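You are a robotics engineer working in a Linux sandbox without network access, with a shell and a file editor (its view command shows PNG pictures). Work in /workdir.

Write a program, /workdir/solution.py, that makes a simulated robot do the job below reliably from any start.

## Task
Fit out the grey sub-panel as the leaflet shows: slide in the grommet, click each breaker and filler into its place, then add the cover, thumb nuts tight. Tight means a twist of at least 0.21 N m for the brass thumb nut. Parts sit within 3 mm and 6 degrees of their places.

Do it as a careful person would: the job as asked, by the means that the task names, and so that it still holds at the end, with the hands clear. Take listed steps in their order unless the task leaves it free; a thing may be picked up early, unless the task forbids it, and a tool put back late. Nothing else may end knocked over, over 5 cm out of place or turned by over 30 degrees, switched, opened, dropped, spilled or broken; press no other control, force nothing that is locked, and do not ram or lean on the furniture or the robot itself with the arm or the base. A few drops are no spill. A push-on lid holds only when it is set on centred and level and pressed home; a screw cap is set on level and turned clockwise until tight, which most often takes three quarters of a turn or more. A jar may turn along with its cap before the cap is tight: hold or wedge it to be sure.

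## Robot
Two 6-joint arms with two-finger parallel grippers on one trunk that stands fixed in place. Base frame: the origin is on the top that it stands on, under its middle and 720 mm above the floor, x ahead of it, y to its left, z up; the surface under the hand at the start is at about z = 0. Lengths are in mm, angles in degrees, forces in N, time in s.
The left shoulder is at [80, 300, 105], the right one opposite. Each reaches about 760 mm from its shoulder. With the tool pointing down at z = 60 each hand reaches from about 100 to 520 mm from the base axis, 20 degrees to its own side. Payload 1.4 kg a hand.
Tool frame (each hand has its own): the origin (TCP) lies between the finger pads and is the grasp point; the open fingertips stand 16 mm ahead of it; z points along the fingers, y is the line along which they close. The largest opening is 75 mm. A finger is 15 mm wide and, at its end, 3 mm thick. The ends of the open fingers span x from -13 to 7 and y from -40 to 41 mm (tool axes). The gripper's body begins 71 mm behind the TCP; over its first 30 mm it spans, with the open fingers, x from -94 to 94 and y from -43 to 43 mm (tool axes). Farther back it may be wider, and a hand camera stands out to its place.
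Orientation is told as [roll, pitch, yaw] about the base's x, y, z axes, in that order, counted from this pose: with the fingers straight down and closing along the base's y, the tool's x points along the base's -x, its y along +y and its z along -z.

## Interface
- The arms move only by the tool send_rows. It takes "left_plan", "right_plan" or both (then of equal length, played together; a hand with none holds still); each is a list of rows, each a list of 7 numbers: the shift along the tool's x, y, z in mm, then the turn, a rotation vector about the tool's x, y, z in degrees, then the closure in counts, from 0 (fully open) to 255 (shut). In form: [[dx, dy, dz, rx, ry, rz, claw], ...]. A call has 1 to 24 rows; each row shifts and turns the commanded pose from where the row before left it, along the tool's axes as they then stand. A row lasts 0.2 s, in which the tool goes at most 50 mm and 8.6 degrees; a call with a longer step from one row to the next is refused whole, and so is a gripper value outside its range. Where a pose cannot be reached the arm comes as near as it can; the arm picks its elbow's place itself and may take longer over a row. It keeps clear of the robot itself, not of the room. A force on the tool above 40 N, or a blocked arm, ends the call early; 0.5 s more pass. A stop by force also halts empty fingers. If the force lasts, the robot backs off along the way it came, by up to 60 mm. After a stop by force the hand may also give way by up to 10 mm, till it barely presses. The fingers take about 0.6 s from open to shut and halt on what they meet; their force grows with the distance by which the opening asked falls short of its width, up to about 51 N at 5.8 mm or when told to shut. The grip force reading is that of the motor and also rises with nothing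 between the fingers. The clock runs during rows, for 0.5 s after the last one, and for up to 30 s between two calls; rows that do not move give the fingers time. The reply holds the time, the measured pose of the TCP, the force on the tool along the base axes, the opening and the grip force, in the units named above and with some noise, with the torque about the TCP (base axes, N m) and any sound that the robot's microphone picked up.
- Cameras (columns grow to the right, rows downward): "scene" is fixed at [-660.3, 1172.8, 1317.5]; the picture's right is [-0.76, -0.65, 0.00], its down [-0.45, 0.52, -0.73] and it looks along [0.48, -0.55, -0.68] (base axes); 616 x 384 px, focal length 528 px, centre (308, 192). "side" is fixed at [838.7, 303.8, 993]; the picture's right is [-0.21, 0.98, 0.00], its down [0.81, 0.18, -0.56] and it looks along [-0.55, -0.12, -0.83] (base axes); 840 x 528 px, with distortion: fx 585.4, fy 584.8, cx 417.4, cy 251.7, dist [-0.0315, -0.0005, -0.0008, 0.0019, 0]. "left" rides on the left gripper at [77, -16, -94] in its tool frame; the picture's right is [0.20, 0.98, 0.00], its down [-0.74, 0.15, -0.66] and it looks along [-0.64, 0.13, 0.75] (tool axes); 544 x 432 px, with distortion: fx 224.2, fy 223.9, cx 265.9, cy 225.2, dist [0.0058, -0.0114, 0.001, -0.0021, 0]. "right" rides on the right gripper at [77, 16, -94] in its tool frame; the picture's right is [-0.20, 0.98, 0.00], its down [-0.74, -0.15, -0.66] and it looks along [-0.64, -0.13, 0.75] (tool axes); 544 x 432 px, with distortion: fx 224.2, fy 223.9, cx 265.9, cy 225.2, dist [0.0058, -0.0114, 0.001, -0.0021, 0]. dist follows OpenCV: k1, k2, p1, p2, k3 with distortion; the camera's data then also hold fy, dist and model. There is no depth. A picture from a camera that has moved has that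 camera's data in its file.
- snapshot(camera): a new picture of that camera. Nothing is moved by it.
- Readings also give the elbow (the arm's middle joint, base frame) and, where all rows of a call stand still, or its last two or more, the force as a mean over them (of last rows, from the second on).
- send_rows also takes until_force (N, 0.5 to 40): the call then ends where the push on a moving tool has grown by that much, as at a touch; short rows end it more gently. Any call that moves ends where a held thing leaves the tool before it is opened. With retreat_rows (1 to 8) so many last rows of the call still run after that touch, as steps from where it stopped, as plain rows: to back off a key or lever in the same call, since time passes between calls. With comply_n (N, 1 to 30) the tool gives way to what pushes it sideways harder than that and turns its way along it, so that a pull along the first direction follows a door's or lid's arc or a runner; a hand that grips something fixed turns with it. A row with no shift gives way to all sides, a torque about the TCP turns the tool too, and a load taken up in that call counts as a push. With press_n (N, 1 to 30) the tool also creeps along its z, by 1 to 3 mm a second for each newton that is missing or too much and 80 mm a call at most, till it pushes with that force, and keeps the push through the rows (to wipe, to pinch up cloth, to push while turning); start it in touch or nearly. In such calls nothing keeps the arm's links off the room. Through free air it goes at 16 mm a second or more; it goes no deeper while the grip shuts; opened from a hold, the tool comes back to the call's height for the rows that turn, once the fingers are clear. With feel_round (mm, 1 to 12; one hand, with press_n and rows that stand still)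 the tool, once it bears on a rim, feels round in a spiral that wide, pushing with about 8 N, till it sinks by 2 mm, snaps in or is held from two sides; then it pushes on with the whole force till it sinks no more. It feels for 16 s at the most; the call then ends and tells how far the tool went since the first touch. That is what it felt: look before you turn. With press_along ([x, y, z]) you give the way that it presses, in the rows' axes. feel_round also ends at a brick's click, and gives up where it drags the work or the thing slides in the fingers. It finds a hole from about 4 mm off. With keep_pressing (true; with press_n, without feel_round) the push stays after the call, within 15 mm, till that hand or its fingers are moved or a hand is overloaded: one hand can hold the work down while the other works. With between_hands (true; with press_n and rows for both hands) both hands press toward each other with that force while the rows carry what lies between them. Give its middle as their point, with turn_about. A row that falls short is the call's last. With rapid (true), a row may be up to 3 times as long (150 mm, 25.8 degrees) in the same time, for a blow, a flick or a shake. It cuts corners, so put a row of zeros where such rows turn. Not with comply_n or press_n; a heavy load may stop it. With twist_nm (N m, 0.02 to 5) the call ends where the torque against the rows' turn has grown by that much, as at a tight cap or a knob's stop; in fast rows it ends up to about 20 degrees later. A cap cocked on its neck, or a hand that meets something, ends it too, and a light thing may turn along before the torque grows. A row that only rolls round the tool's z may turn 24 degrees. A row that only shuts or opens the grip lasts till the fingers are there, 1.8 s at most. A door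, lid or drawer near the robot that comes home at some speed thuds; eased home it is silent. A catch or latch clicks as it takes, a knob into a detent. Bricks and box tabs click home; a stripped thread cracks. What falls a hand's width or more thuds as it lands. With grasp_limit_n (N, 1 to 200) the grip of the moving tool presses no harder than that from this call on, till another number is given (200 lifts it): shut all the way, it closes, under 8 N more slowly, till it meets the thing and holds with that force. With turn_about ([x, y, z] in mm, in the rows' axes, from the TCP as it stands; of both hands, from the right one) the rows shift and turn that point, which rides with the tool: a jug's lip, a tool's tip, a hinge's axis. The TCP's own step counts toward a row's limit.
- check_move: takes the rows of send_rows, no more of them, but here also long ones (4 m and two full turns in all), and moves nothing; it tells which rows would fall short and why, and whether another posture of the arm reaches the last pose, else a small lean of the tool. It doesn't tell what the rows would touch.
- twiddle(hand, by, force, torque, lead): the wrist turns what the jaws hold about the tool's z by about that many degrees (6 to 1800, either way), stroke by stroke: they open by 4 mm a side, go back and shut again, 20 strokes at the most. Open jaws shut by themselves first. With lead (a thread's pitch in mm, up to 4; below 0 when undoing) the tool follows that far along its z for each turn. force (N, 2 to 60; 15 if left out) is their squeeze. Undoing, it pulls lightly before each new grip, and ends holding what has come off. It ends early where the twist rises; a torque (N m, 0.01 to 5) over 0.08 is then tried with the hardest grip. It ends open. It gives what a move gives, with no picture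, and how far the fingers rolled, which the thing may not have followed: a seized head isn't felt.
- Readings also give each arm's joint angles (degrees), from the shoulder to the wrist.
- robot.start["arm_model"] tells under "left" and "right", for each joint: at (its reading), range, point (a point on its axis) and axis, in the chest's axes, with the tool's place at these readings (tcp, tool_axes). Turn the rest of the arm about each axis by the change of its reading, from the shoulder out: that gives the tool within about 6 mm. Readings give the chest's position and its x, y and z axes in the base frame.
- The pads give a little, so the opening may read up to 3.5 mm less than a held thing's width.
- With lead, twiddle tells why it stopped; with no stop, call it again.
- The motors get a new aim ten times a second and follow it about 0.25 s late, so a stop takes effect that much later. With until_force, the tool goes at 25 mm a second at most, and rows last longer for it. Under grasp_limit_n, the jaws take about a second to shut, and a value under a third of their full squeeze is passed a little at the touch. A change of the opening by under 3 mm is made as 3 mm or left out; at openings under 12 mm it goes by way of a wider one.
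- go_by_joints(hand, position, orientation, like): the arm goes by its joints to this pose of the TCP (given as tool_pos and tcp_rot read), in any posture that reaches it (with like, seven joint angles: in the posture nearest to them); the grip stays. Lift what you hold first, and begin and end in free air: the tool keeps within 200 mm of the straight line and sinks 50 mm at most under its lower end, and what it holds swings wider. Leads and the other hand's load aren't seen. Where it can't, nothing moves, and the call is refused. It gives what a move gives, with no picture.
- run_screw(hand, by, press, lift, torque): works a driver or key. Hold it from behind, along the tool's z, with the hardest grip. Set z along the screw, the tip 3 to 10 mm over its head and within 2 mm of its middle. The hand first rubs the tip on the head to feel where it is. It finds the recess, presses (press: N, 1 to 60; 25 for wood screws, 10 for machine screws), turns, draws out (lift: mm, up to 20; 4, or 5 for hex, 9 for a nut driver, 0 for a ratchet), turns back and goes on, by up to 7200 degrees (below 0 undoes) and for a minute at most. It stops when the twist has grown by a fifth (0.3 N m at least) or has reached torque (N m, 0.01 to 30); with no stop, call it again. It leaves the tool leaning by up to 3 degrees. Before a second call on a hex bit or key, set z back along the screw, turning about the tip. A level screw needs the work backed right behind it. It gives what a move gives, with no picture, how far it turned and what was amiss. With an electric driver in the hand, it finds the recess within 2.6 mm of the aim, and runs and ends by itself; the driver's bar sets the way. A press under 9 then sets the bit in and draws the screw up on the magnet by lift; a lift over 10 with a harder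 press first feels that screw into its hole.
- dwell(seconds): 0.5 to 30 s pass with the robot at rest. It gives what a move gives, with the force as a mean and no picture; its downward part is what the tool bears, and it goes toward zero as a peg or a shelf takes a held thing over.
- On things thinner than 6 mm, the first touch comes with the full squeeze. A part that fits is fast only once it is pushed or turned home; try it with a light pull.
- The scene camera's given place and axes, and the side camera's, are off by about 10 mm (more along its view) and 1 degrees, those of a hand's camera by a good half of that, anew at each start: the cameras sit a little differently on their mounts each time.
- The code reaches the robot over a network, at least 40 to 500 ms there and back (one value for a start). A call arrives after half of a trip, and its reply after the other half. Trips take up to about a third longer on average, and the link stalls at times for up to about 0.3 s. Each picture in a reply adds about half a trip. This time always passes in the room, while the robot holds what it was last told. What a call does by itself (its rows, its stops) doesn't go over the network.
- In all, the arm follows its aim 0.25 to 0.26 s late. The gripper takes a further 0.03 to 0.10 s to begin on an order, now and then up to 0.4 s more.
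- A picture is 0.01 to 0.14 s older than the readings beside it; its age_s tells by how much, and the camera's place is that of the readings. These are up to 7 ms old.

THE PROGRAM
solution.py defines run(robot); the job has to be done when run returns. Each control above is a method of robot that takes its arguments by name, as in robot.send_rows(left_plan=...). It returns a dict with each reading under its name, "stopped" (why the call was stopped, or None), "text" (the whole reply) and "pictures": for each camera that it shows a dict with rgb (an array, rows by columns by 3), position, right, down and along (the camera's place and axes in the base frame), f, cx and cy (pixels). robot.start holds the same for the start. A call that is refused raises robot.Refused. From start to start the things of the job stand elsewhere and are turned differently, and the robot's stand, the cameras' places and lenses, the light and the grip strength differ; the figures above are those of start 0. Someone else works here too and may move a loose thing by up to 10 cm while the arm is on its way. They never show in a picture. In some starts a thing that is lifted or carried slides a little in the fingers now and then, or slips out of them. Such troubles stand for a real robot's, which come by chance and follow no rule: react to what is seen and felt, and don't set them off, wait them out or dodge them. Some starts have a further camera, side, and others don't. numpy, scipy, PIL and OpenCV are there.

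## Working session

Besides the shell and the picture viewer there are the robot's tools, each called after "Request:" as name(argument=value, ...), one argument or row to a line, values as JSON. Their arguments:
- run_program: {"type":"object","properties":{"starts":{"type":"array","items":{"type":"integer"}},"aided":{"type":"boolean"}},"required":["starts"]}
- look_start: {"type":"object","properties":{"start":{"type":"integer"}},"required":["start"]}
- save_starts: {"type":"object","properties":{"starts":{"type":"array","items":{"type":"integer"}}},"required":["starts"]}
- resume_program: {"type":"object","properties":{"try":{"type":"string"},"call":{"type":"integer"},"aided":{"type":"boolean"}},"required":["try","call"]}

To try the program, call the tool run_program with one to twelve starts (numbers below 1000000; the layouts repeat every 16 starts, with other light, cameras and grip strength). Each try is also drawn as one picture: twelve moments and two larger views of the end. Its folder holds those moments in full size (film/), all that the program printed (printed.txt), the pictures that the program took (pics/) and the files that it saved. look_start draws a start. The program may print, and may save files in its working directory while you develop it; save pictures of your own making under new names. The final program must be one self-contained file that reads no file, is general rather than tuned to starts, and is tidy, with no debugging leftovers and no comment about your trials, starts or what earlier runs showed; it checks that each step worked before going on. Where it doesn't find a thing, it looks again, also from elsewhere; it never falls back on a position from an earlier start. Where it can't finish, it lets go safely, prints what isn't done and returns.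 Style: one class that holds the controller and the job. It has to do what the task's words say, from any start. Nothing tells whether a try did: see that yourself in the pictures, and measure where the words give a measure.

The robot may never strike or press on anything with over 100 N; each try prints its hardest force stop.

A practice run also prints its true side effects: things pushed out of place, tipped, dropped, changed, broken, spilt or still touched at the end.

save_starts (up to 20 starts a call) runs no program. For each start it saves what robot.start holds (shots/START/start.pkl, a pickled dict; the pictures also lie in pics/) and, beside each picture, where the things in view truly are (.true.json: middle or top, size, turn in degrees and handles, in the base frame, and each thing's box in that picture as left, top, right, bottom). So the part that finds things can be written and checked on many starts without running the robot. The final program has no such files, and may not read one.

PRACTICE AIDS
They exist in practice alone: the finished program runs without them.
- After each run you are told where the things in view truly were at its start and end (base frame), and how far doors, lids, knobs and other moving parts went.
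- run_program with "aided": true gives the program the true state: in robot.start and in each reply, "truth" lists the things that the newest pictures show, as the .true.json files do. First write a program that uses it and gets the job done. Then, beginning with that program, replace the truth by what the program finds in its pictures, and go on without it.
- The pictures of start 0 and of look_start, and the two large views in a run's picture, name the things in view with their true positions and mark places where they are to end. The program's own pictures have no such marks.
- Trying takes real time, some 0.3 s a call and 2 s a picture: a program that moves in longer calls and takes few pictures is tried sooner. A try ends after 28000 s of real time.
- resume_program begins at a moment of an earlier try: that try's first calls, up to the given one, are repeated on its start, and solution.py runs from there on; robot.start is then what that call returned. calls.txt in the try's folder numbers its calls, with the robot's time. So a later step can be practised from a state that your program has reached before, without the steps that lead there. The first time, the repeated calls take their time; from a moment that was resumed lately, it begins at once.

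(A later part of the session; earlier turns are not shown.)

```bash
cd /workdir && cat src/a_geom.py src/b_shapes.py
```

```text
"""Fit out the sub-panel: grommet, breakers and fillers, cover and thumb nuts.

Lengths are in mm and angles in degrees; a pose is a 4 x 4 matrix. The hand cameras
find the things and, in the same filter, the errors of the arms' own readings.
"""
import itertools
from types import SimpleNamespace as Record

import cv2
import numpy as np
from scipy.spatial.transform import Rotation

X, Y, Z = 0, 1, 2


def shift(x=0.0, y=0.0, z=0.0):
    """A translation; arrays give a stack of them."""
    offset = np.stack(np.broadcast_arrays(x, y, z), -1)
    pose = np.tile(np.eye(4), offset.shape[:-1] + (1, 1))
    pose[..., :3, 3] = offset
    return pose


def turn(axis, degrees):
    """A rotation about a coordinate axis; an array gives a stack of them."""
    angle = np.radians(degrees)
    pose = np.tile(np.eye(4), np.shape(angle) + (1, 1))
    i, j = (axis + 1) % 3, (axis + 2) % 3
    pose[..., i, i] = pose[..., j, j] = np.cos(angle)
    pose[..., j, i] = np.sin(angle)
    pose[..., i, j] = -np.sin(angle)
    return pose


def nudge(pose, twist):
    """The pose shifted, and turned about its own origin, along its parent's axes."""
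    twist = np.asarray(twist, float)
    moved = shift(*(pose[:3, 3] + twist[..., :3]).T)
    moved[..., :3, :3] = Rotation.from_rotvec(twist[..., 3:], degrees=True).as_matrix() @ pose[:3, :3]
    return moved


def twist_between(start, end):
    """The twist with which nudge takes start to end."""
    spin = Rotation.from_matrix(end[..., :3, :3] @ np.swapaxes(start[..., :3, :3], -1, -2))
    return np.concatenate([end[..., :3, 3] - start[..., :3, 3], spin.as_rotvec(degrees=True)], -1)


def inverse(pose):
    return np.linalg.inv(pose)


def carry(pose, points):
    """Points of the pose's frame, told in its parent's."""
    return points @ np.swapaxes(pose[..., :3, :3], -1, -2) + pose[..., None, :3, 3]


def norm(vectors):
    return np.linalg.norm(vectors, axis=-1)


def grid(*axes):
    """Every combination of the values, one array for each axis."""
    return [a.ravel() for a in np.meshgrid(*axes, indexing="ij")]


# The arms: six turning joints, each after a fixed step from the one before.
DOWN = turn(Y, 180)
JOINT_AXES = (Z, Y, Y, Y, X, Z)
JOINT_STEPS = shift(*np.transpose([(60, 0, 105), (20, 0, 0), (0, 0, 264), (245, 0, 60), (0, 0, -74), (0, 0, 0)]))
WRIST_TO_TOOL = DOWN @ shift(44, 0, 166.3)
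JOINT_LOW = np.array([-144, -84, -68, -170, -84, -114])
JOINT_HIGH = np.array([144, 110, 81, -4.5, 84, 114])
SHOULDER_Y = 300

# An arm's errors, by their spread: for each joint an offset, a gain, a sag under the hand's weight
# and play; then the shift of the hand on the wrist, and the shift and turn of its camera.
ARM_ERRORS = np.array([3, 3, 3, 3, 3, 3,
                       0.1, 0.25, 0.15, 0.15, 0.1, 0.1,
                       0.01, 0.07, 0.04, 0.8, 1.3, 0.1,
                       0.13, 0.07, 0.09, 0.12, 0.15, 0.08,
                       0.8, 0.8, 0.8, 5, 5, 5, 0.5, 0.5, 0.5])
TRUNK_ERRORS = np.array([4, 0.15, 1.2])  # Its height, roll and pitch over the table.
JOINT_ERRORS, PLAY, HAND_ERROR, MOUNT_ERROR = slice(0, 24), slice(18, 24), slice(24, 27), slice(27, 33)


def chain(side, joints):
    """The frames of the six links and of the tool; side is 1 on the left, -1 on the right."""
    frame, frames = shift(y=side * SHOULDER_Y), []
    for i, axis in enumerate(JOINT_AXES):
        frame = frame @ JOINT_STEPS[i] @ turn(axis, joints[..., i])
        frames.append(frame)
    return np.stack(frames + [frame @ WRIST_TO_TOOL], -3)


def solve_joints(side, tool):
    """The joint angles for tool poses; NaN where the arm is too short."""
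    wrist = shift(-60, -side * SHOULDER_Y, -105) @ tool @ inverse(WRIST_TO_TOOL)
    swing = np.arctan2(wrist[..., Y, 3], wrist[..., X, 3])
    wrist = turn(Z, -np.degrees(swing)) @ wrist
    pitch = np.arctan2(wrist[..., X, Z], wrist[..., Z, Z])
    roll = -np.arcsin(np.clip(wrist[..., Y, Z], -1, 1))
    spin = np.arctan2(wrist[..., Y, X], wrist[..., Y, Y])
    out, up = wrist[..., X, 3] - 20 + 74 * np.sin(pitch), wrist[..., Z, 3] + 74 * np.cos(pitch)
    upper, fore, span = 264, np.hypot(245, 60), np.hypot(out, up)
    with np.errstate(invalid="ignore"):
        lean = np.arctan2(out, up) - np.arccos((upper**2 + span**2 - fore**2) / (2 * upper * span))
        bend = np.arctan2(245, -60) - np.arccos((upper**2 + fore**2 - span**2) / (2 * upper * fore))
    return np.degrees(np.stack([swing, lean, bend, pitch - lean - bend, roll, spin], -1))


def error_terms(side, joints):
    """What each joint's offset, gain, sag and play is multiplied by at these joint angles."""
    links = chain(side, joints)
    levers = carry(links[..., 6, :, :], np.array([[-40.0, 0, -110]])) - links[..., :6, :3, 3]
    axes = np.stack([links[..., i, :3, axis] for i, axis in enumerate(JOINT_AXES)], -2)
    ones = np.ones_like(joints)
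    return np.stack([ones, np.radians(joints), np.cross(axes, levers)[..., Z] / -100, ones], -2)


# The hands, told for the right one; the left one is its mirror image in y.
OPEN_WIDTH = 75.0
FINGER_OUTLINES = {
    -1: ((5.9, -23.1, -70.9), (5.6, -23.4, -47.7), (5.6, -8.1, -10.8), (5.5, -5.5, 4.3), (5.7, -3.1, 16.3),
         (5.8, 0.3, 14.5), (-7.2, -0.4, 15.3), (-53.5, -2.3, -38.8)),
    1: ((-63.4, 2.6, -47.6), (-9.3, -1.0, 10.6), (4.8, -0.6, 16.5), (6.0, 1.9, 15.9), (5.7, 4.7, 1.3),
        (6.2, 6.6, -11.5), (5.8, 24.4, -53.5), (6.6, 23.7, -61.5), (-17.5, 16.7, -66.0)),
}


def claw_for(width):
    return int(round(np.clip(255 * (1 - width / OPEN_WIDTH), 0, 255)))


def camera_pose(picture):
    pose = shift(*picture["position"])
    pose[:3, :3] = Rotation.from_matrix(np.transpose([picture[axis] for axis in ("right", "down", "along")])).as_matrix()
    return pose


def arm_spheres(side):
    """Rows of link, x, y, z, radius and finger (-1, 1, or 0 for none) that cover an arm with its hand shut."""
    rows = [(1, 0, 0, z, 48, 0) for z in (165, 215, 264)]
    rows += [(2, x, 0, 60, 48, 0) for x in (50, 115, 180, 245)] + [(3, 0, 0, -74, 52, 0), (6, -44, 0, -125, 42, 0)]
    rows += [(6, x, y, -84, 13, 0) for x in (-83, -57, -31, -5) for y in (-32, -11, 11, 32)]
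    rows += [(6, x, y - 16 * side, z, 14, 0) for x, z in ((88, -91), (96, -104), (70, -110)) for y in (-11, 11)]
    rows += [(6, 30, -8 * side, -115, 16, 0)] + [(6, -88, y, -61, 12.3, 0) for y in (-46, -23, 0, 23, 46)]
    for z in (14.5, 9, 3, -4, -11, -22, -35, -48, -62):
        radius = np.interp(z, (-48, -11, 4, 16), (11.5, 4, 2.7, 1.5))
        edge = np.interp(z, (-48, 16), (-62, -6))
        for sign in (-1, 1):
            rows += [(6, x, sign * radius, z, radius, sign) for x in np.linspace(edge + radius, 6 - radius, 3)]
            rows += [(6, x, 0, z, 0, sign) for x in (edge, 6) if z > -40]
    return np.array(rows)


# Colours come in clouds: brightness against the table's (as a logarithm), redness, greenness, and their spreads.
CLOUDS = {
    "wood": [(0.2, 0.17, 0.01, 0.11, 0.05, 0.014), (0.05, 0.28, 0.01, 0.14, 0.06, 0.014), (-0.15, 0.35, 0.01, 0.18, 0.06, 0.015),
             (-0.5, 0.32, 0.01, 0.3, 0.055, 0.017)],
    "dark": [(-0.42, -0.03, -0.01, 0.3, 0.05, 0.014), (-0.15, 0.03, 0.005, 0.2, 0.05, 0.015), (-1.45, 0.13, -0.01, 0.35, 0.11, 0.02)],
    "sheen": [(0.22, 0.03, 0.005, 0.14, 0.035, 0.012)],
    "shade": [(-0.25, 0.06, 0.003, 0.22, 0.03, 0.01)],
    "light": [(0.46, -0.06, 0, 0.17, 0.06, 0.014)],
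    "glare": [(0.55, 0.07, 0.015, 0.15, 0.04, 0.014)],
    "yellow": [(0.42, 0.2, 0.04, 0.15, 0.07, 0.018), (0.25, 0.43, 0.1, 0.24, 0.1, 0.03), (-0.3, 0.85, 0.19, 0.5, 0.13, 0.06)],
    "red": [(0.08, 0.4, -0.2, 0.25, 0.13, 0.05), (-0.5, 1.0, -0.46, 0.45, 0.25, 0.13)],
    "green": [(0.1, -0.15, 0.28, 0.25, 0.07, 0.1), (-0.6, -0.2, 0.58, 0.5, 0.16, 0.18)],
    "blue": [(0.2, -0.48, -0.06, 0.23, 0.13, 0.02), (-0.5, -0.75, -0.09, 0.45, 0.22, 0.03)],
}

# The things are made of boxes. Each material has its clouds and its usual colour on a top and on a side.
MATERIALS = {
    "wood": ("wood", (0.52, 0.40, 0.28)),
    "steel": ("light glare sheen shade dark", (0.56, 0.57, 0.58), (0.38, 0.41, 0.43)),
    "floor": ("light glare sheen shade dark", (0.36, 0.39, 0.41)),
    "base": ("dark shade sheen", (0.20, 0.20, 0.21), (0.08, 0.08, 0.08)),
    "copper": ("wood dark shade glare yellow red", (0.90, 0.60, 0.42), (0.22, 0.12, 0.08)),
    "stud": ("light glare sheen shade dark", (0.75, 0.75, 0.75), (0.50, 0.52, 0.53)),
    "body": ("dark shade sheen", (0.17, 0.17, 0.18)),
    "blue": ("blue", (0.20, 0.36, 0.70)),
    "yellow": ("yellow glare", (0.77, 0.57, 0.14)),
    "red": ("red", (0.68, 0.13, 0.12)),
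    "green": ("green", (0.18, 0.48, 0.23)),
    "white": ("light glare sheen shade", (0.74, 0.73, 0.70)),
    "plate": ("light glare sheen shade", (0.60, 0.61, 0.62)),
    "paper": ("light glare sheen shade dark yellow red green blue", (0.74, 0.73, 0.70)),
    "rubber": ("dark shade sheen", (0.12, 0.12, 0.13)),
    "brass": ("yellow glare light", (0.62, 0.43, 0.10)),
    "other": (" ".join(CLOUDS), (0, 0, 0)),
}
NUMBER = {name: number for number, name in enumerate(MATERIALS)}


def shape(boxes):
    """Boxes (material, x range, y range, z range[, pose]) as arrays, with points along their edges."""
    boxes = [(*box, np.eye(4))[:5] for box in boxes]
    spans = np.array([box[1:4] for box in boxes], float)
    frames = np.array([box[4] for box in boxes]) @ shift(*spans.mean(-1).T)
    half = np.ptp(spans, axis=-1) / 2
    corners = carry(frames, half[:, None] * list(itertools.product((-1, 1), repeat=3))).reshape(-1, 3)
    middle = (corners.min(0) + corners.max(0)) / 2
    radius = norm(corners - middle).max()
    edges = [np.zeros((0, 6))]
    for box, frame, size in zip(boxes, frames, half):
        for axis in np.flatnonzero(size > 1.9) if box[0] != "other" else ():
            count = max(1, int(2 * size[axis] / np.clip(radius / 25, 2.5, 8)))
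            spots = np.roll(np.transpose(grid((2 * np.arange(count) + 1) / count - 1, (-1, 1), (-1, 1))), axis, 1)
            edges.append(np.c_[carry(frame, spots * size), np.tile(frame[:3, axis], (len(spots), 1))])
    edges = np.vstack(edges)
    spans = zip(corners.min(0), corners.max(0))
    lattice = np.transpose(grid(*(np.linspace(low, high, min(int((high - low) / 22) + 2, 12)) for low, high in spans)))
    return Record(boxes=boxes, frames=frames, half=half, material=np.array([NUMBER[box[0]] for box in boxes]), edges=edges,
                  corners=corners, middle=middle, radius=radius, footprint=lattice,
                  landmarks=corners[:8][np.argsort(corners[:8, Z])[:4]],
                  hull=np.r_[corners[::len(corners) // 50 + 1], edges[::len(edges) // 60 + 1, :3]])


def placed(pose, boxes):
    return [(*box[:4], pose @ box[4]) for box in boxes]


def about(half, centre=0.0):
    return centre - half, centre + half


def disc(material, radius, height, sides):
    chord = about(radius * np.tan(np.pi / sides))
    return [(material, about(radius), chord, height, turn(Z, 360 * i / sides)) for i in range(sides // 2)]


WALL_BESIDE_PANEL = 690.0
SIGHT = 350.0
BACK_OFF = 45.0
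LIFT = 35.0
PITCH = 25.4
ROW_X = 45.0
SEAT_Z = 14.0
RIM_Z = 55.6
STUD_Y = 103.0
STUD_TOP = 76.6
THREAD_PITCH = 1.0
THREAD_TURN = 2160.0
TIGHT = 0.36
NOTCH = (-106.5, 0.0, 25.6)


def panel_boxes():
    """The panel's x points away from its notch."""
    boxes = [("floor", about(105), about(122), (0, 3)), ("steel", (105, 108), about(125), (0, RIM_Z)),
             ("steel", (-108, -105), about(18), (0, NOTCH[Z])), ("base", about(81.6), about(81.6), (3, SEAT_Z)),
             ("copper", about(8), about(78), (SEAT_Z, 15.8))]
    for s in (-1, 1):
        boxes += [("steel", about(105), about(1.5, s * 123.5), (0, RIM_Z)),
                  ("steel", (-108, -105), (s * 18, s * 125), (0, RIM_Z)),
                  ("steel", about(11.7), (s * 125, s * 146.8), (0, 2.5)),
                  ("stud", about(5.1), about(5.1, s * STUD_Y), (3, 54.7)),
                  ("stud", about(2.3), about(2.3, s * STUD_Y), (54.7, STUD_TOP))]
        boxes += [("base", about(1.8, s * x), about(78), (SEAT_Z, 20.2)) for x in (13.2, 76.8)]
        boxes += [("base", about(81.6), (s * 78, s * 81.6), (SEAT_Z, 20.2))]
        boxes += [("copper", about(12, s * ROW_X), about(1.22, (i - 2.5) * PITCH), (SEAT_Z, 21.5)) for i in range(6)]
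    return boxes


def breaker_boxes(colour, poles):
    """A breaker stands on its z = 0, with its length along x."""
    half = poles * PITCH / 2 - 0.4
    boxes = [("body", about(29), about(half), (0, 40)), (colour, about(18), about(half), (40, 54))]
    return boxes + ([("rubber", about(3.25), about(half - 6.2), (54, 61))] if colour != "white" else [])


def cover_boxes():
    """The cover's axes are the panel's when it is on."""
    sheet = (0, 2.5)
    boxes = [("plate", about(25), about(78), sheet), ("rubber", about(6.25), about(30), (sheet[1], 26))]
    for s in (-1, 1):
        boxes += [("plate", (s * 65, s * 108), about(125), sheet), ("plate", about(65), (s * 78, s * 125), sheet)]
    return boxes


POLES = {"green": 2, "red": 2, "blue": 1, "yellow": 1, "white": 1}
SHAPES = {
    **{colour: shape(breaker_boxes(colour, poles)) for colour, poles in POLES.items()},
    "panel": shape(panel_boxes()),
    "cover": shape(cover_boxes()),
    "grommet": shape([("rubber", about(2.2), about(18), (4, 34))]
                     + [("rubber", (s * 2.2, s * 7), about(22), (0, 34)) for s in (-1, 1)]),
    "nut": shape(disc("brass", 13.4, (6.5, 18), 16) + disc("brass", 6.5, (0, 6.5), 6)),
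    "leaflet": shape([("paper", (0, 3), about(210), (0, 301), shift(z=3) @ turn(Y, 30))]),
}


# The ways in which each kind can rest, and whether they are usual.
UPRIGHT, ON_SIDE, ON_END, UPSIDE_DOWN = np.eye(4), turn(X, 90), turn(Y, 90), turn(X, 180)
TUMBLES = {**{colour: [(UPRIGHT, 1), (ON_SIDE, 1), (ON_END, 0)] for colour in POLES},
           "white": [(UPRIGHT, 1), (ON_SIDE, 1), (ON_END, 0), (UPSIDE_DOWN, 0)], "grommet": [(UPRIGHT, 1), (ON_END, 0)],
           "nut": [(UPRIGHT, 1), (ON_SIDE, 0), (UPSIDE_DOWN, 0)], "cover": [(UPRIGHT, 1)], "leaflet": [(UPRIGHT, 1)]}


def resting(kind, tumble):
    """The pose in which a thing, so tumbled, rests on the table over the origin."""
    corners = carry(tumble, SHAPES[kind].corners)
    low, high = corners.min(0), corners.max(0)
    return shift(*-(low + high)[:2] / 2, -low[Z]) @ tumble


def askew(kind, poses):
    """For each pose: 0 in a usual way of resting, 1 in an unusual one, else 2."""
    return np.min([np.where(norm(poses[:, Z, :3] - tumble[Z, :3]) < 0.01, 1 - usual, 2) for tumble, usual in TUMBLES[kind]], 0)


def grasps(frame, width, yaws, tilts, fitting_tilt=-1, aside=0):
    """Grasps from above whose fingertips reach 6 mm past the frame's origin; at yaw 0 they close along its y."""
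    return [Record(tool=frame @ turn(Z, yaw) @ DOWN @ shift(aside) @ turn(Y, tilt) @ shift(z=-10), width=width,
                   opening=min(width + 22, OPEN_WIDTH), tilt=abs(tilt), fits=abs(tilt) <= fitting_tilt, cost=aside / 4)
            for yaw in yaws for tilt in sorted({*tilts, *np.negative(tilts)})]


def breaker_grasps(colour, poles):
    height = SHAPES[colour].corners[:, Z].max()
    return (grasps(shift(z=26), 58, (90, 270), (0, 8, 16, 30, 60, 75, 90, 105, 120, 135), 16)
            + grasps(shift(z=30), 58, (90, 270), (37, 42, 45, 48, 53))
            + grasps(shift(z=31), 58, (90, 270), (0, 8, 16), 16, aside=12.3 * poles - 8.3)
            + grasps(shift(z=26), poles * PITCH - 0.8, (0, 180), (0, 20, 45, 70, 90, 110))
            + grasps(shift(z=height / 2) @ turn(X, 90), height, (0, 180), (0, 20, 40, 140, 160, 180)))


GRASPS = {
    **{colour: breaker_grasps(colour, poles) for colour, poles in POLES.items()},
    "grommet": grasps(shift(z=21), 14, (90, 270), (0, 10, 20, 32, 44), 10)
    + grasps(shift(z=24), 14, (90, 270), (20, 35), 35) + grasps(shift(z=19), 44, (0, 180), (0, 20, 45, 70, 90, 110)),
    "cover": grasps(shift(z=14.5), 12.5, (90, 270), (0, 10, 20, 30, 40), 40),
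    "nut": grasps(shift(z=11), 28, range(0, 360, 30), (0,), 0) + grasps(shift(z=13), 28, range(0, 360, 30), (20, 35, 45))
    + grasps(shift(z=9), 28, range(0, 360, 30), (135,)),
}


def spare_grasps(thing, random):
    """Random grasps from above by any two opposite faces, for a thing that lies in a tight spot or askew."""
    form, holds = thing.shape, []
    solid = np.concatenate([carry(frame, np.transpose(grid(*(np.linspace(-size, size, int(size / 1.5) + 2) for size in half))))
                            for frame, half in zip(form.frames, form.half)])
    origins = random.choice(solid[norm(solid - form.middle) < 45], 9000)
    closings = random.choice(np.array([np.eye(4), turn(Z, 90), turn(X, 90)]), len(origins))
    tools = random.choice(form.frames, len(origins)) @ closings @ turn(Y, random.uniform(0, 360, len(origins)))
    tools[:, :3, 3] = origins
    tools = tools @ turn(Z, random.choice((0, 180), len(origins))) @ shift(z=-10)
    for tool in tools[(thing.pose @ tools)[:, Z, Z] < -0.65][:1000]:
        points = carry(inverse(tool), solid)
        x, y, z = points.T
        between = (z < 15) & (x < 5) & (x > np.interp(z, (-48, 16), (-62, -6)))
        low, high = y[between].min(initial=0), y[between].max(initial=0)
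        pads = [points[between & (z > -8) & (np.abs(y - face) < 0.5), ::2] for face in (low, high)]
        if 6 < high - low < 66 and min(map(len, pads)) > 5 and z[(np.abs(x) < 94) & (np.abs(y) < 62)].min() > -45:
            patch = (np.minimum(pads[0].max(0), pads[1].max(0)) - np.maximum(pads[0].min(0), pads[1].min(0))).min()
            margin = min(random.choice((9, 14, 22)), OPEN_WIDTH - high + low)
            holds += [Record(tool=tool @ shift(y=(low + high) / 2), width=high - low, opening=high - low + margin, tilt=0,
                             fits=False, cost=30 / max(patch, 1) + 20 / margin)] * int(patch > 4)
    return holds


def row_of_places(x, colours):
    """The places of a row, from the panel's left; each is entered a little aside from the one before."""
    ends = np.cumsum([POLES[colour] for colour in colours])
    return [Record(kind=colour, pose=shift(x, (3 - end + POLES[colour] / 2) * PITCH, SEAT_Z),
                   lift=72, level=11, entered=5.2, home=2, aside=-5 * (end > POLES[colour])) for colour, end in zip(colours, ends)]


# What the leaflet shows, in its order. A part comes in from the height lift, is aimed at the height level
# is in below the height entered, and home below the height home.
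PLACES = [Record(kind="grommet", pose=shift(*NOTCH) @ shift(z=-4), lift=50, level=37, entered=24, home=6, aside=0),
          *row_of_places(ROW_X, ("green", "yellow", "blue", "yellow", "white")),
          *row_of_places(-ROW_X, ("blue", "white", "yellow", "blue", "red")),
          Record(kind="cover", pose=shift(z=RIM_Z), lift=45, level=25, entered=5, home=3, aside=0),
          *(Record(kind="nut", pose=shift(0, y, RIM_Z + 2.5), lift=40, level=22, entered=11, home=11, aside=0)
            for y in (STUD_Y, -STUD_Y))]
INVENTORY = [place.kind for place in PLACES] + ["leaflet"]


def gaps(points, frames, half):
    """The distance from each point to the nearest of the boxes; below zero inside one."""
    beyond = np.abs(carry(inverse(frames), points)) - half[:, None]
    return (norm(np.maximum(beyond, 0)) + np.minimum(beyond.max(-1), 0)).min(0)


def centred(grip, nominal):
    """A thing's pose in the tool's frame once the fingers have shut on it: they centre and square it."""
    _, _, _, _, tilt, _ = twist_between(nominal, grip)
    pivot = carry(grip @ inverse(nominal), np.zeros((1, 3)))[0]
    return shift(pivot[X], 0, pivot[Z]) @ turn(Y, tilt) @ nominal


def room_around(points, radii, things):
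    """How far each of the spheres is from the nearest of the things, up to 40 mm."""
    room, radii = np.full(points.shape[:-1], 40.0), np.broadcast_to(radii, points.shape[:-1])
    low, high = points - (radii + 40)[..., None], points + (radii + 40)[..., None]
    for thing in things:
        corners = carry(thing.pose, thing.shape.corners)
        near = np.ones(room.shape, bool)
        for axis in (Z, Y, X):
            near &= (low[..., axis] < corners[:, axis].max()) & (high[..., axis] > corners[:, axis].min())
        if near.any():
            distances = gaps(points[near], thing.pose @ thing.shape.frames, thing.shape.half) - radii[near]
            room[near] = np.minimum(room[near], distances)
    return room


def cheapest_chain(costs, is_goal, step_cost=6):
    """The cheapest way from pose 0 to a goal in up to four moves, as (grasp, pose) pairs, with its cost.

    costs[pose, grasp] is paid at both ends of a move."""
    values, choices = np.where(is_goal, 0, np.inf), []
    for _ in range(4):
        arrivals = costs + values[:, None]
        departures = costs + arrivals.min(0) + step_cost
        choices.append((departures.argmin(1), arrivals.argmin(0)))
        values = np.where(is_goal, 0, departures.min(1))
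    steps, pose = [], 0
    for grasp_at, pose_by in reversed(choices):
        if not is_goal[pose]:
            steps.append((grasp_at[pose], pose_by[grasp_at[pose]]))
            pose = steps[-1][1]
    return values[0], steps


def gather(things):
    """The boxes of several things, in the base frame."""
    return Record(frames=np.concatenate([thing.pose @ thing.shape.frames for thing in things]),
                  half=np.concatenate([thing.shape.half for thing in things]),
                  material=np.concatenate([thing.shape.material for thing in things]))


def cast(eyes, rays, boxes):
    """For each ray, from one eye or its own: how far along it the first box lies, its material and how level the face is."""
    back = inverse(boxes.frames).transpose(1, 0, 2)[:3].astype(np.float32)
    start = back[..., :3] @ np.float32(eyes).reshape(-1, 3).T + back[..., 3:]
    slope = 1 / (back[..., :3] @ np.float32(rays).T + 1e-12)
    middle, spread = -start * slope, np.float32(boxes.half.T[..., None]) * np.abs(slope)
    entries = middle - spread
    entry = entries.max(0)
    entry[(entry > (middle + spread).min(0)) | (entry < 0)] = np.inf
    box, ray = entry.argmin(0), np.arange(len(rays))
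    hit = np.isfinite(entry[box, ray])
    level = np.where(hit, boxes.frames[box, Z, entries[:, box, ray].argmax(0)] ** 2, 1)
    return entry[box, ray], np.where(hit, boxes.material[box], NUMBER["wood"]), level
```

```bash
cd /workdir && cat src/c_sight.py src/c_stray.py
```

```text
# Pictures are read as brightness, red against blue and green against both.
OPPONENTS = np.array([[1 / 3, 1 / 3, 1 / 3], [0.7, 0, -0.7], [-0.4, 0.8, -0.4]], np.float32)
TINTS = np.array([(tints[0], tints[-1]) for _, *tints in MATERIALS.values()]) @ OPPONENTS.T
CLOUD_ROWS = np.concatenate(list(CLOUDS.values()), dtype=np.float32)
CLOUD_MATERIALS = np.array([[name in material[0].split() for material in MATERIALS.values()]
                            for name, rows in CLOUDS.items() for _ in rows], np.float32)


def project(lens, points):
    """The pixels at which points, told in the camera's frame, show."""
    depth = np.maximum(points[..., Z], 1.0)
    x, y = np.clip(points[..., X] / depth, -4, 4), np.clip(points[..., Y] / depth, -4, 4)
    k1, k2, p1, p2, _ = lens["dist"]
    r2 = np.minimum(x * x + y * y, 3)
    gain = 1 + r2 * (k1 + r2 * k2)
    return np.stack([lens["f"] * (x * gain + 2 * p1 * x * y + p2 * (r2 + 2 * x * x)) + lens["cx"],
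                     lens["fy"] * (y * gain + p1 * (r2 + 2 * y * y) + 2 * p2 * x * y) + lens["cy"]], -1)


def pixels_of(view, points):
    return project(view.lens, carry(inverse(view.camera), points))


def rays_of(view, pixels):
    """The directions, in the base frame, in which the pixels look."""
    lens = view.lens
    rays = np.c_[(pixels - (lens["cx"], lens["cy"])) / lens["f"], np.ones(len(pixels))]
    rays[:, :2] += (pixels - project(lens, rays)) / lens["f"]
    return rays @ view.camera[:3, :3].T


def on_level(view, pixels, height):
    """Where the pixels' rays meet a level plane."""
    eye, rays = view.camera[:3, 3], rays_of(view, pixels)
    return eye + rays * (height - eye[Z]) / np.minimum(rays[:, Z:], -1e-3)


def sample(image, pixels):
    """The image's values at the pixels; zero outside it."""
    spots = pixels.reshape(-1, 2).astype(np.float32)
    padded = np.resize(spots, (len(spots) // 256 + 1, 256, 2)) if len(spots) else np.zeros((1, 1, 2), np.float32)
    values = cv2.remap(image, padded, None, cv2.INTER_LINEAR).reshape(-1, *image.shape[2:])
    return values[:len(spots)].reshape(pixels.shape[:-1] + image.shape[2:])


def finger_outline(side, width):
    """For each finger, the corners of its outline as the hand's camera sees it, in the tool's frame."""
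    return [((np.array(corners) + (0, sign * width / 2, 0)) * (1, -side, 1))[::-side]
            for sign, corners in FINGER_OUTLINES.items()]


def hand_mask(lens, side, width, mount):
    """One where the hand does not hide the room from its camera."""
    clear = np.zeros(lens["rgb"].shape[:2], np.uint8)
    clear[4:-4, 4:-4] = 1
    rail = np.transpose(grid((4, -90), (-62, 62), (-67, -85)))
    carriages = [np.transpose(grid((7, -30), sign * (width / 2 + np.array([-2, 26])), (-64, -75))) for sign in (-1, 1)]
    for corners in finger_outline(side, width) + carriages + [rail]:
        hull = cv2.convexHull(project(lens, carry(inverse(mount), corners)).round().astype(np.int32))
        cv2.fillConvexPoly(clear, hull, 0)
        cv2.polylines(clear, [hull], True, 0, 7)
    return clear.astype(np.float32)


def table_brightness(colour):
    brightness, redness, greenness = colour[::4, ::4].reshape(-1, 3).T
    wooden = (np.abs(redness / (brightness + 0.05) - 0.27) < 0.12) & (np.abs(greenness) < 0.02) & (brightness > 0.22)
    return np.median(np.r_[brightness[wooden], np.full(600, 0.44)])


def chart(view, pixels, things):
    """For those of the pixels that are clear of the hand: how like each material they are, and what the things put there."""
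    pixels = pixels[sample(view.clear, pixels) > 0.99]
    colour = sample(view.colour, pixels + 0.5)
    features = np.c_[np.log((colour[:, 0] + 0.03) / (view.brightness + 0.03)), colour[:, 1:] / (colour[:, :1] + 0.05)]
    odds = (1 + (((features[:, None] - CLOUD_ROWS[:, :3]) / CLOUD_ROWS[:, 3:]) ** 2).sum(-1) / 8) ** -5.5 / CLOUD_ROWS[:, 3:].prod(1)
    clouds = odds / odds.sum(1, keepdims=True)
    likeness = clouds @ CLOUD_MATERIALS
    rays = rays_of(view, pixels)
    depth, material, level = cast(view.camera[:3, 3], rays, gather(things))
    return Record(pixels=pixels, rays=rays, colour=colour, clouds=clouds, likeness=likeness, depth=depth, material=material,
                  level=level, explained=likeness[np.arange(len(rays)), material])


def pixels_over(view, points, count):
    """About so many pixels, evenly over the patch of the picture that the points span."""
    outline = pixels_of(view, points).clip(0, view.clear.shape[::-1])
    return np.transpose(grid(*np.linspace(outline.min(0), outline.max(0), int(count**0.5)).T))


def local_tints(view, things):
    """The colour of each material, on tops and on sides, in the part of the picture that shows the first thing."""
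    patch = chart(view, pixels_over(view, carry(things[0].pose, things[0].shape.corners), 600), things)
    weights = np.eye(len(MATERIALS))[patch.material, :, None] * (patch.explained * [patch.level, 1 - patch.level]).T[:, None]
    return (np.einsum("nmk,nc->mkc", weights, patch.colour) + 4 * TINTS) / (weights.sum(0)[..., None] + 4)


def seen_edges(view, thing, pose, others):
    """The thing's edges that should show: rows of point, direction and the colour step across them."""
    eye = view.camera[:3, 3]
    edges = thing.shape.edges
    edges = edges[sample(view.clear, pixels_of(view, carry(pose, edges[:, :3]))) > 0.99]
    things = [Record(shape=thing.shape, pose=pose)] + others
    boxes, tints = gather(things), TINTS if thing.kind == "panel" else local_tints(view, things)
    rays = carry(pose, edges[:, :3]) - eye
    shows = (cast(eye, rays, boxes)[0] > 0.996) & (rays @ view.camera[:3, Z] > 20)
    edges, rays = edges[shows], rays[shows]
    across = np.cross(rays, edges[:, 3:] @ pose[:3, :3].T)
    step, usable = 0, norm(across) > 0.25 * norm(rays)
    across *= (norm(rays) / norm(across) / view.lens["f"])[:, None]
    for sign in (-1, 1):
        _, material, level = cast(eye, rays + sign * across, boxes)
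        step = step + sign * (tints[material, 0] * level[:, None] + tints[material, 1] * (1 - level[:, None]))
        usable &= material != NUMBER["other"]
    usable &= norm(step) > 0.07
    return np.c_[edges[usable], step[usable] / norm(step[usable])[:, None]]


def edge_pixels(view, edges, pose):
    """Where the edges show, and the picture's directions across them."""
    points = carry(pose, edges[:, :3])
    pixels = pixels_of(view, points)
    along = pixels_of(view, points + edges[:, 3:6] @ pose[:3, :3].T) - pixels
    return points, pixels, along[:, ::-1] * (-1, 1) / (norm(along)[:, None] + 1e-9)


def find_steps(view, pixels, normals, steps, reach):
    """How far off, across each edge, the picture has its colour step, and how strong that is."""
    offsets = np.arange(-reach - 1.5, reach + 1.6, 0.5)
    spots = pixels[:, None] + offsets[:, None] * normals[:, None]
    along = 1.2 * normals[:, None, ::-1] * (1, -1)
    profile = np.einsum("ntc,nc->nt", sum(sample(view.colour, spots + k * along) for k in (-1, 0, 1)), steps) / 3
    rise = (profile[:, 4:] + profile[:, 3:-1] - profile[:, 1:-3] - profile[:, :-4]) / 2
    before, here, after, offsets = rise[:, :-2], rise[:, 1:-1], rise[:, 2:], offsets[3:-3]
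    merit = np.minimum(here, 0.12 + 0.2 * here) * np.exp(-0.5 * (offsets / (0.8 * reach)) ** 2)
    merit = np.where((here >= before) & (here > after), merit, -1)
    best = np.arange(len(pixels)), merit.argmax(1)
    fine = 0.25 * (before - after)[best] / np.minimum((before - 2 * here + after)[best], -1e-6)
    return np.where(merit[best] > 0, [offsets[best[1]] + fine, here[best]], 0)


def align(view, edges, pose, expected, spread, reaches):
    """Move the pose till its edges lie on the picture's, given an expected pose and its covariance."""
    stiffness = np.linalg.inv(spread)
    for reach in reaches:
        points, pixels, normals = edge_pixels(view, edges, pose)
        offsets, strength = find_steps(view, pixels, normals, edges[:, 6:], reach)
        local = carry(inverse(view.camera), points)
        pull = np.c_[normals, -(normals * local[:, :2]).sum(1) / local[:, Z]] * view.lens["f"] / local[:, Z:]
        pull = pull @ view.camera[:3, :3].T
        slopes = np.c_[pull, np.radians(np.cross(points - pose[:3, 3], pull))]
        away, twist = twist_between(expected, pose), np.zeros(6)
        for tolerance in np.array([2, 2, 1, 1, 1]) * max(0.45, reach / 4):
            misfit = offsets - slopes @ twist
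            weights = np.clip(strength / 0.08, 0, 1) ** 2 / (1 + (misfit / tolerance) ** 2) ** 2
            information = slopes.T @ (slopes * weights[:, None])
            evidence = slopes.T @ (weights * offsets)
            twist = np.linalg.solve(information + stiffness, evidence - stiffness @ away)
        pose = nudge(pose, twist)
    agrees = (np.abs(misfit) < 0.8) & (strength > 0.025)
    bearings = np.radians(np.arange(0, 180, 15))
    holding = (slopes[:, :2] @ [np.cos(bearings), np.sin(bearings)] / norm(slopes[:, :2])[:, None].clip(1e-6)) ** 4
    firm = (agrees * np.clip(strength / 0.1, 0, 1)) @ holding
    return Record(pose=pose, information=information, evidence=evidence - information @ twist, edges=edges, agrees=agrees,
                  share=agrees.sum() / max(len(edges), 1), support=((firm + 1) / (holding.sum(0) + 2)).min(), hold=firm.min())


def rough_align(view, edges, pose, spread, blurs, random):
    """Seek the pose at which the edges best meet the blurred picture's, by rounds of random trials."""
    edges = edges[::len(edges) // 300 + 1]
    normals = edge_pixels(view, edges, pose)[2]
    wanted = (normals[:, :, None] * edges[:, None, 6:]).reshape(-1, 6)
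    centre = np.zeros(6)
    for blur in blurs:
        smooth = cv2.GaussianBlur(view.colour, (0, 0), blur) * blur * 2.5
        slopes = np.dstack(np.gradient(smooth, axis=(1, 0))) * view.clear[..., None]
        twists = random.multivariate_normal(centre, spread, 500)
        pixels = pixels_of(view, carry(nudge(pose, twists), edges[:, :3]))
        met = np.concatenate([sample(slopes[..., i:i + 3].copy(), pixels) for i in (0, 3)], -1)
        best = twists[np.argsort(-np.clip((met * wanted).sum(-1), -0.05, 0.12).sum(1))[:25]]
        centre, spread = best[:5].mean(0), np.cov(best.T) + 0.05 * spread
    return nudge(pose, centre)


def gains(view, patch, form, poses):
    """By how many pixels a charted patch is better explained with a shape at each of the poses, and how many it takes up."""
    count = len(patch.rays)
    eyes = np.repeat(inverse(poses)[:, :3] @ view.camera[:, 3], count, 0)
    depth, material, _ = cast(eyes, (patch.rays @ poses[:, :3, :3]).reshape(-1, 3), form)
    shows = (depth.reshape(-1, count) < patch.depth) & (patch.material != NUMBER["other"])
    return (shows * (patch.likeness[np.arange(count), material.reshape(-1, count)] - patch.explained)).sum(1), shows.sum(1)


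def best_rest(view, patch, form, rest, spot, random):
    """The pose, resting thus near a spot, at which a shape best explains a charted patch; and its gain, if marked."""
    scale = np.array([0.3 * form.radius, 0.3 * form.radius, 60])
    swing = 180 if form is not SHAPES["leaflet"] else 5
    trials = np.c_[spot + random.normal(size=(160, 2)) * scale[:2], random.uniform(-swing, swing, 160)]
    for shrink in (0.4, 0.22, 0.12, 0.06):
        poses = shift(*trials[:, :2].T) @ turn(Z, trials[:, 2]) @ rest
        scores, sizes = gains(view, patch, form, poses)
        best = np.argsort(-scores)[:int(20 * shrink) + 1]
        trials = np.r_[trials[best], random.choice(trials[best], 70) + random.normal(size=(70, 3)) * shrink * scale * (1, 1, swing / 180)]
    return poses[best[0]], scores[best[0]] * (scores[best[0]] > 0.42 * sizes[best[0]])


def standards(thing):
    """What a fit needs to be believed: the share of its edges that agree, in all and in its weakest direction, and the
    share of the thing that is in the picture; more is asked the first time. Last, a fit's own error in place and turn."""
    first, later, floor = {"panel": ((0.5, 0.2, 0.2), (0.5, 0.2, 0.2), (0.15, 0.04)),
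                           "cover": ((0.65, 0.45, 0.45), (0.52, 0.38, 0.2), (0.8, 0.5)),
                           "leaflet": ((0.75, 0.5, 0.15), (0.65, 0.4, 0.15), (6, 2)),
                           }.get(thing.kind, ((0.45, 0.21, 0.75), (0.45, 0.21, 0.55), (1.0, 1.0)))
    return Record(**dict(zip(("share", "support", "showing"), later if thing.sightings else first)), floor=floor)


# The robot's own mast and the feet of its arms.
FIXTURES = Record(kind="fixtures", pose=np.eye(4), shape=shape(
    [("other", about(50), about(50), (0, 90)), ("other", (-160, 30), about(30), (90, 900))]
    + [("other", (24, 100), about(102, side * SHOULDER_Y), (0, 8)) for side in (-1, 1)]
    + [box for side in (-1, 1) for radius, height in ((38, (8, 62)), (52, (62, 145)))
       for box in placed(shift(60, side * SHOULDER_Y), disc("other", radius, height, 6))]))
CLUTTER = Record(pose=np.eye(4), shape=shape([("other", about(2000), about(2000), (-100, 55))]))


# A thing that has fallen may lie anyhow, on anything. It is sought in many pictures at once.
SIDES = Rotation.random(400, random_state=0).as_matrix()[:, Z]
BEARINGS = 8


def skin(form):
    """Points on a shape's faces and edges, from its middle, and what share of them each stands for as seen from each side."""
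    faces = []
    for frame, half, material in zip(form.frames, form.half, form.material):
        for axis, sign in itertools.product((X, Y, Z), (-1, 1)):
            counts = np.where(np.arange(3) == axis, 1, np.ceil(9 * half / form.radius))
            spots = np.transpose(grid(*((2 * np.arange(count) + 1) / count - 1 for count in counts))) + sign * np.eye(3)[axis]
            outward = sign * frame[:3, axis] * 4 * half.prod() / half[axis] / len(spots)
            faces += [(*point, *outward, material) for point in carry(frame, spots * half)]
    faces, edges = np.array(faces), form.edges[::len(form.edges) // 150 * 2 + 1]
    points = np.r_[faces[:, :3], edges[:, :3]]
    shows = np.array([cast(points + 500 * side, np.tile(-side, (len(points), 1)), form)[0] > 499.5 for side in SIDES])
    areas = (SIDES @ faces[:, 3:6].T).clip(0) * shows[:, :len(faces)]
    lengths = norm(np.cross(SIDES[:, None], edges[:, 3:])) * shows[:, len(faces):]
    outside = areas.any(0)
    return Record(faces=np.float32(faces[outside, :3] - form.middle), materials=faces[outside, 6].astype(int),
                  edges=np.float32(edges - np.pad(form.middle, (0, 3))),
                  areas=areas[:, outside] / areas.sum(1).mean(), lengths=lengths / lengths.sum(1).mean())


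def bearing_of(normals):
    return np.round(np.arctan2(normals[..., Y], normals[..., X]) / np.pi * BEARINGS).astype(int) % BEARINGS


def fresh_edges(view, things, plain):
    """For each bearing, where the plain part of the picture has an edge that no thing accounts for; blurred and sharp."""
    colour = cv2.GaussianBlur(view.colour, (0, 0), 0.8)
    slopes = np.array(np.gradient(colour, axis=(1, 0))) / (colour[..., :1] + 0.15)
    angles = np.arange(BEARINGS) * np.pi / BEARINGS
    across = norm(np.tensordot(np.c_[np.cos(angles), np.sin(angles)].astype(np.float32), slopes, 1))
    edges = np.tanh((across - 2 * np.roll(across, BEARINGS // 2, 0)).clip(0) / 0.03) * plain
    for thing in things:
        _, pixels, normals = edge_pixels(view, seen_edges(view, thing, thing.pose, things), thing.pose)
        for pixel, normal, bearing in zip(pixels, normals, bearing_of(normals)):
            ends = (pixel + np.outer((-3, 3), normal[::-1] * (1, -1))).round().astype(int).tolist()
            for near in (-1, 0, 1):
                cv2.line(edges[(bearing + near) % BEARINGS], *map(tuple, ends), 0, 4)
    return [np.array([cv2.GaussianBlur(layer, (0, 0), blur) - cv2.GaussianBlur(layer, (0, 0), 4 * blur + 4) for layer in edges])
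            * (1 + blur / 2) for blur in (3, 1)]


def find_clues(views, things, background):
    """For each view, maps of what speaks for a further thing: fresh edges, and for each material how much better its
    colours suit a pixel than those that the scenery there is seen to have. The leaflet's print tells nothing."""
    height, width = views[0].clear.shape
    pixels = np.transpose(grid(np.arange(1, width, 3.0), np.arange(1, height, 3.0)))
    patches = [chart(view, pixels, things + view.others + background) for view in views]
    usual = np.repeat(CLOUD_MATERIALS.T[:, None] * 10, 2, 1)
    for patch in patches:
        np.add.at(usual, (patch.material, np.int8(patch.level > 0.5)), patch.clouds)
    usual /= usual.sum(-1, keepdims=True)
    for view, patch in zip(views, patches):
        plain = ~np.isin(patch.material, (NUMBER["other"], NUMBER["paper"]))
        depth = np.minimum(patch.depth, view.camera[Z, 3] / np.maximum(-patch.rays[:, Z], 0.01))
        expected = (patch.clouds * usual[patch.material, np.int8(patch.level > 0.5)]).sum(1, keepdims=True)
        gain = np.log((patch.likeness / CLOUD_MATERIALS.sum(0) + 0.02) / (expected + 0.02)) * plain[:, None]
        maps = np.zeros((height // 3 + 1, width // 3 + 1, 2 + len(MATERIALS)), np.float32)
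        maps[tuple((patch.pixels // 3).astype(int).T[::-1])] = np.c_[depth, plain, gain]
        plain = cv2.erode(np.kron(maps[..., 1], np.ones((3, 3), np.float32))[:height, :width], np.ones((5, 5)))
        yield Record(view=view, depth=maps[..., 0], gain=maps[..., 2:], edges=fresh_edges(view, things, plain))


def spot_in(clue, local):
    """The rows and columns at which points, told in the camera's frame, would show, and whether nothing hides them."""
    height, width = clue.view.clear.shape
    pixels = project(clue.view.lens, local) + 0.5
    column, row = pixels[..., X].clip(0, width - 1).astype(int), pixels[..., Y].clip(0, height - 1).astype(int)
    return row, column, (local[..., Z] > 40) & (local[..., Z] < clue.depth[row // 3, column // 3] + 3)


def weigh(clues, surface, poses, sharp):
    """For each pose, summed over the views: the gain in colour, the share of the edges met, and the share that shows."""
    totals = np.zeros((3, len(poses)))
    for clue in clues:
        local = np.float32(inverse(clue.view.camera) @ poses)
        side = (np.einsum("nij,ni->nj", local[:, :3, :3], local[:, :3, 3]) @ SIDES.T).argmin(1)
        row, column, shows = spot_in(clue, carry(local, surface.faces))
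        areas = shows * surface.areas[side]
        colour = clue.gain[row // 3, column // 3, surface.materials]
        points, along = carry(local, surface.edges[:, :3]), surface.edges[:, 3:] @ np.swapaxes(local[:, :3, :3], 1, 2)
        along = along[..., :2] * points[..., Z:] - points[..., :2] * along[..., Z:]
        row, column, shows = spot_in(clue, points)
        met = clue.edges[sharp][bearing_of(along[..., ::-1] * (-1, 1)), row, column]
        totals += (colour * areas).sum(1), (met * shows * surface.lengths[side]).sum(1), areas.sum(1)
    return totals


def stray_trials(clues, surface, material, near, random):
    """Random poses near a point, each with a bit of the material where the views agree on its colour."""
    cells = np.transpose(grid(*(near[:2, None] + np.arange(-300, 301, 6.0)), np.arange(5, 110, 6.0)))
    votes = np.zeros(len(cells))
    for clue in clues:
        row, column, shows = spot_in(clue, carry(inverse(clue.view.camera), cells))
        votes += clue.gain[row // 3, column // 3, material] * shows
    odds = votes.clip(1e-3) ** 3
    poses = shift(*random.choice(cells, 16000, p=odds / odds.sum()).T)
    poses[:, :3, :3] = Rotation.random(len(poses), random_state=random).as_matrix()
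    return poses @ shift(*-random.choice(surface.faces[surface.materials == material], len(poses)).T)


def stray_pose(clues, kind, near, things, random):
    """The pose in which a thing, lying among the others near a point, best explains the clues; and their weights there."""
    form, surface = SHAPES[kind], skin(SHAPES[kind])
    scale = np.repeat((form.radius**0.5 / 6, 15 / form.radius**0.5), 3)
    trials = stray_trials(clues, surface, NUMBER.get(kind, form.material[0]), near, random)[:, None]
    for keep, step in ((200, 5), (100, 4), (60, 3), (40, 3), (30, 2), (20, 2), (12, 1.5), (8, 1), (4, 1), (2, 0.7), (1, 0.4), (1, 0)):
        parts = np.array_split(trials.reshape(-1, 4, 4), 1 + trials.size // 8000)
        scores = np.concatenate([(1, 2, 0) @ weigh(clues, surface, part, step < 1.5) for part in parts]).reshape(len(trials), -1)
        best = np.argsort(-scores.max(1))[:4 * keep]
        poses, scores = trials[best, scores[best].argmax(1)], scores[best].max(1)
        points = carry(poses @ shift(*-form.middle), form.hull)
        gap = np.minimum(room_around(points, 0, things), points[..., Z]).min(1)
        best = np.argsort((np.abs(gap) - 3 - 2 * step).clip(0) - scores)[:keep]
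        twists = random.normal(size=(min(2400 // keep, 200), 6)) * scale * step
        trials = np.array([nudge(pose, np.r_[[np.zeros(6)], twists]) for pose in poses[best]])
    colour, edges, showing = weigh(clues, surface, trials[0, :1], True)[:, 0]
    return Record(pose=trials[0, 0] @ shift(*-form.middle), colour=colour, edges=edges, showing=showing, gap=gap[best[0]])
```

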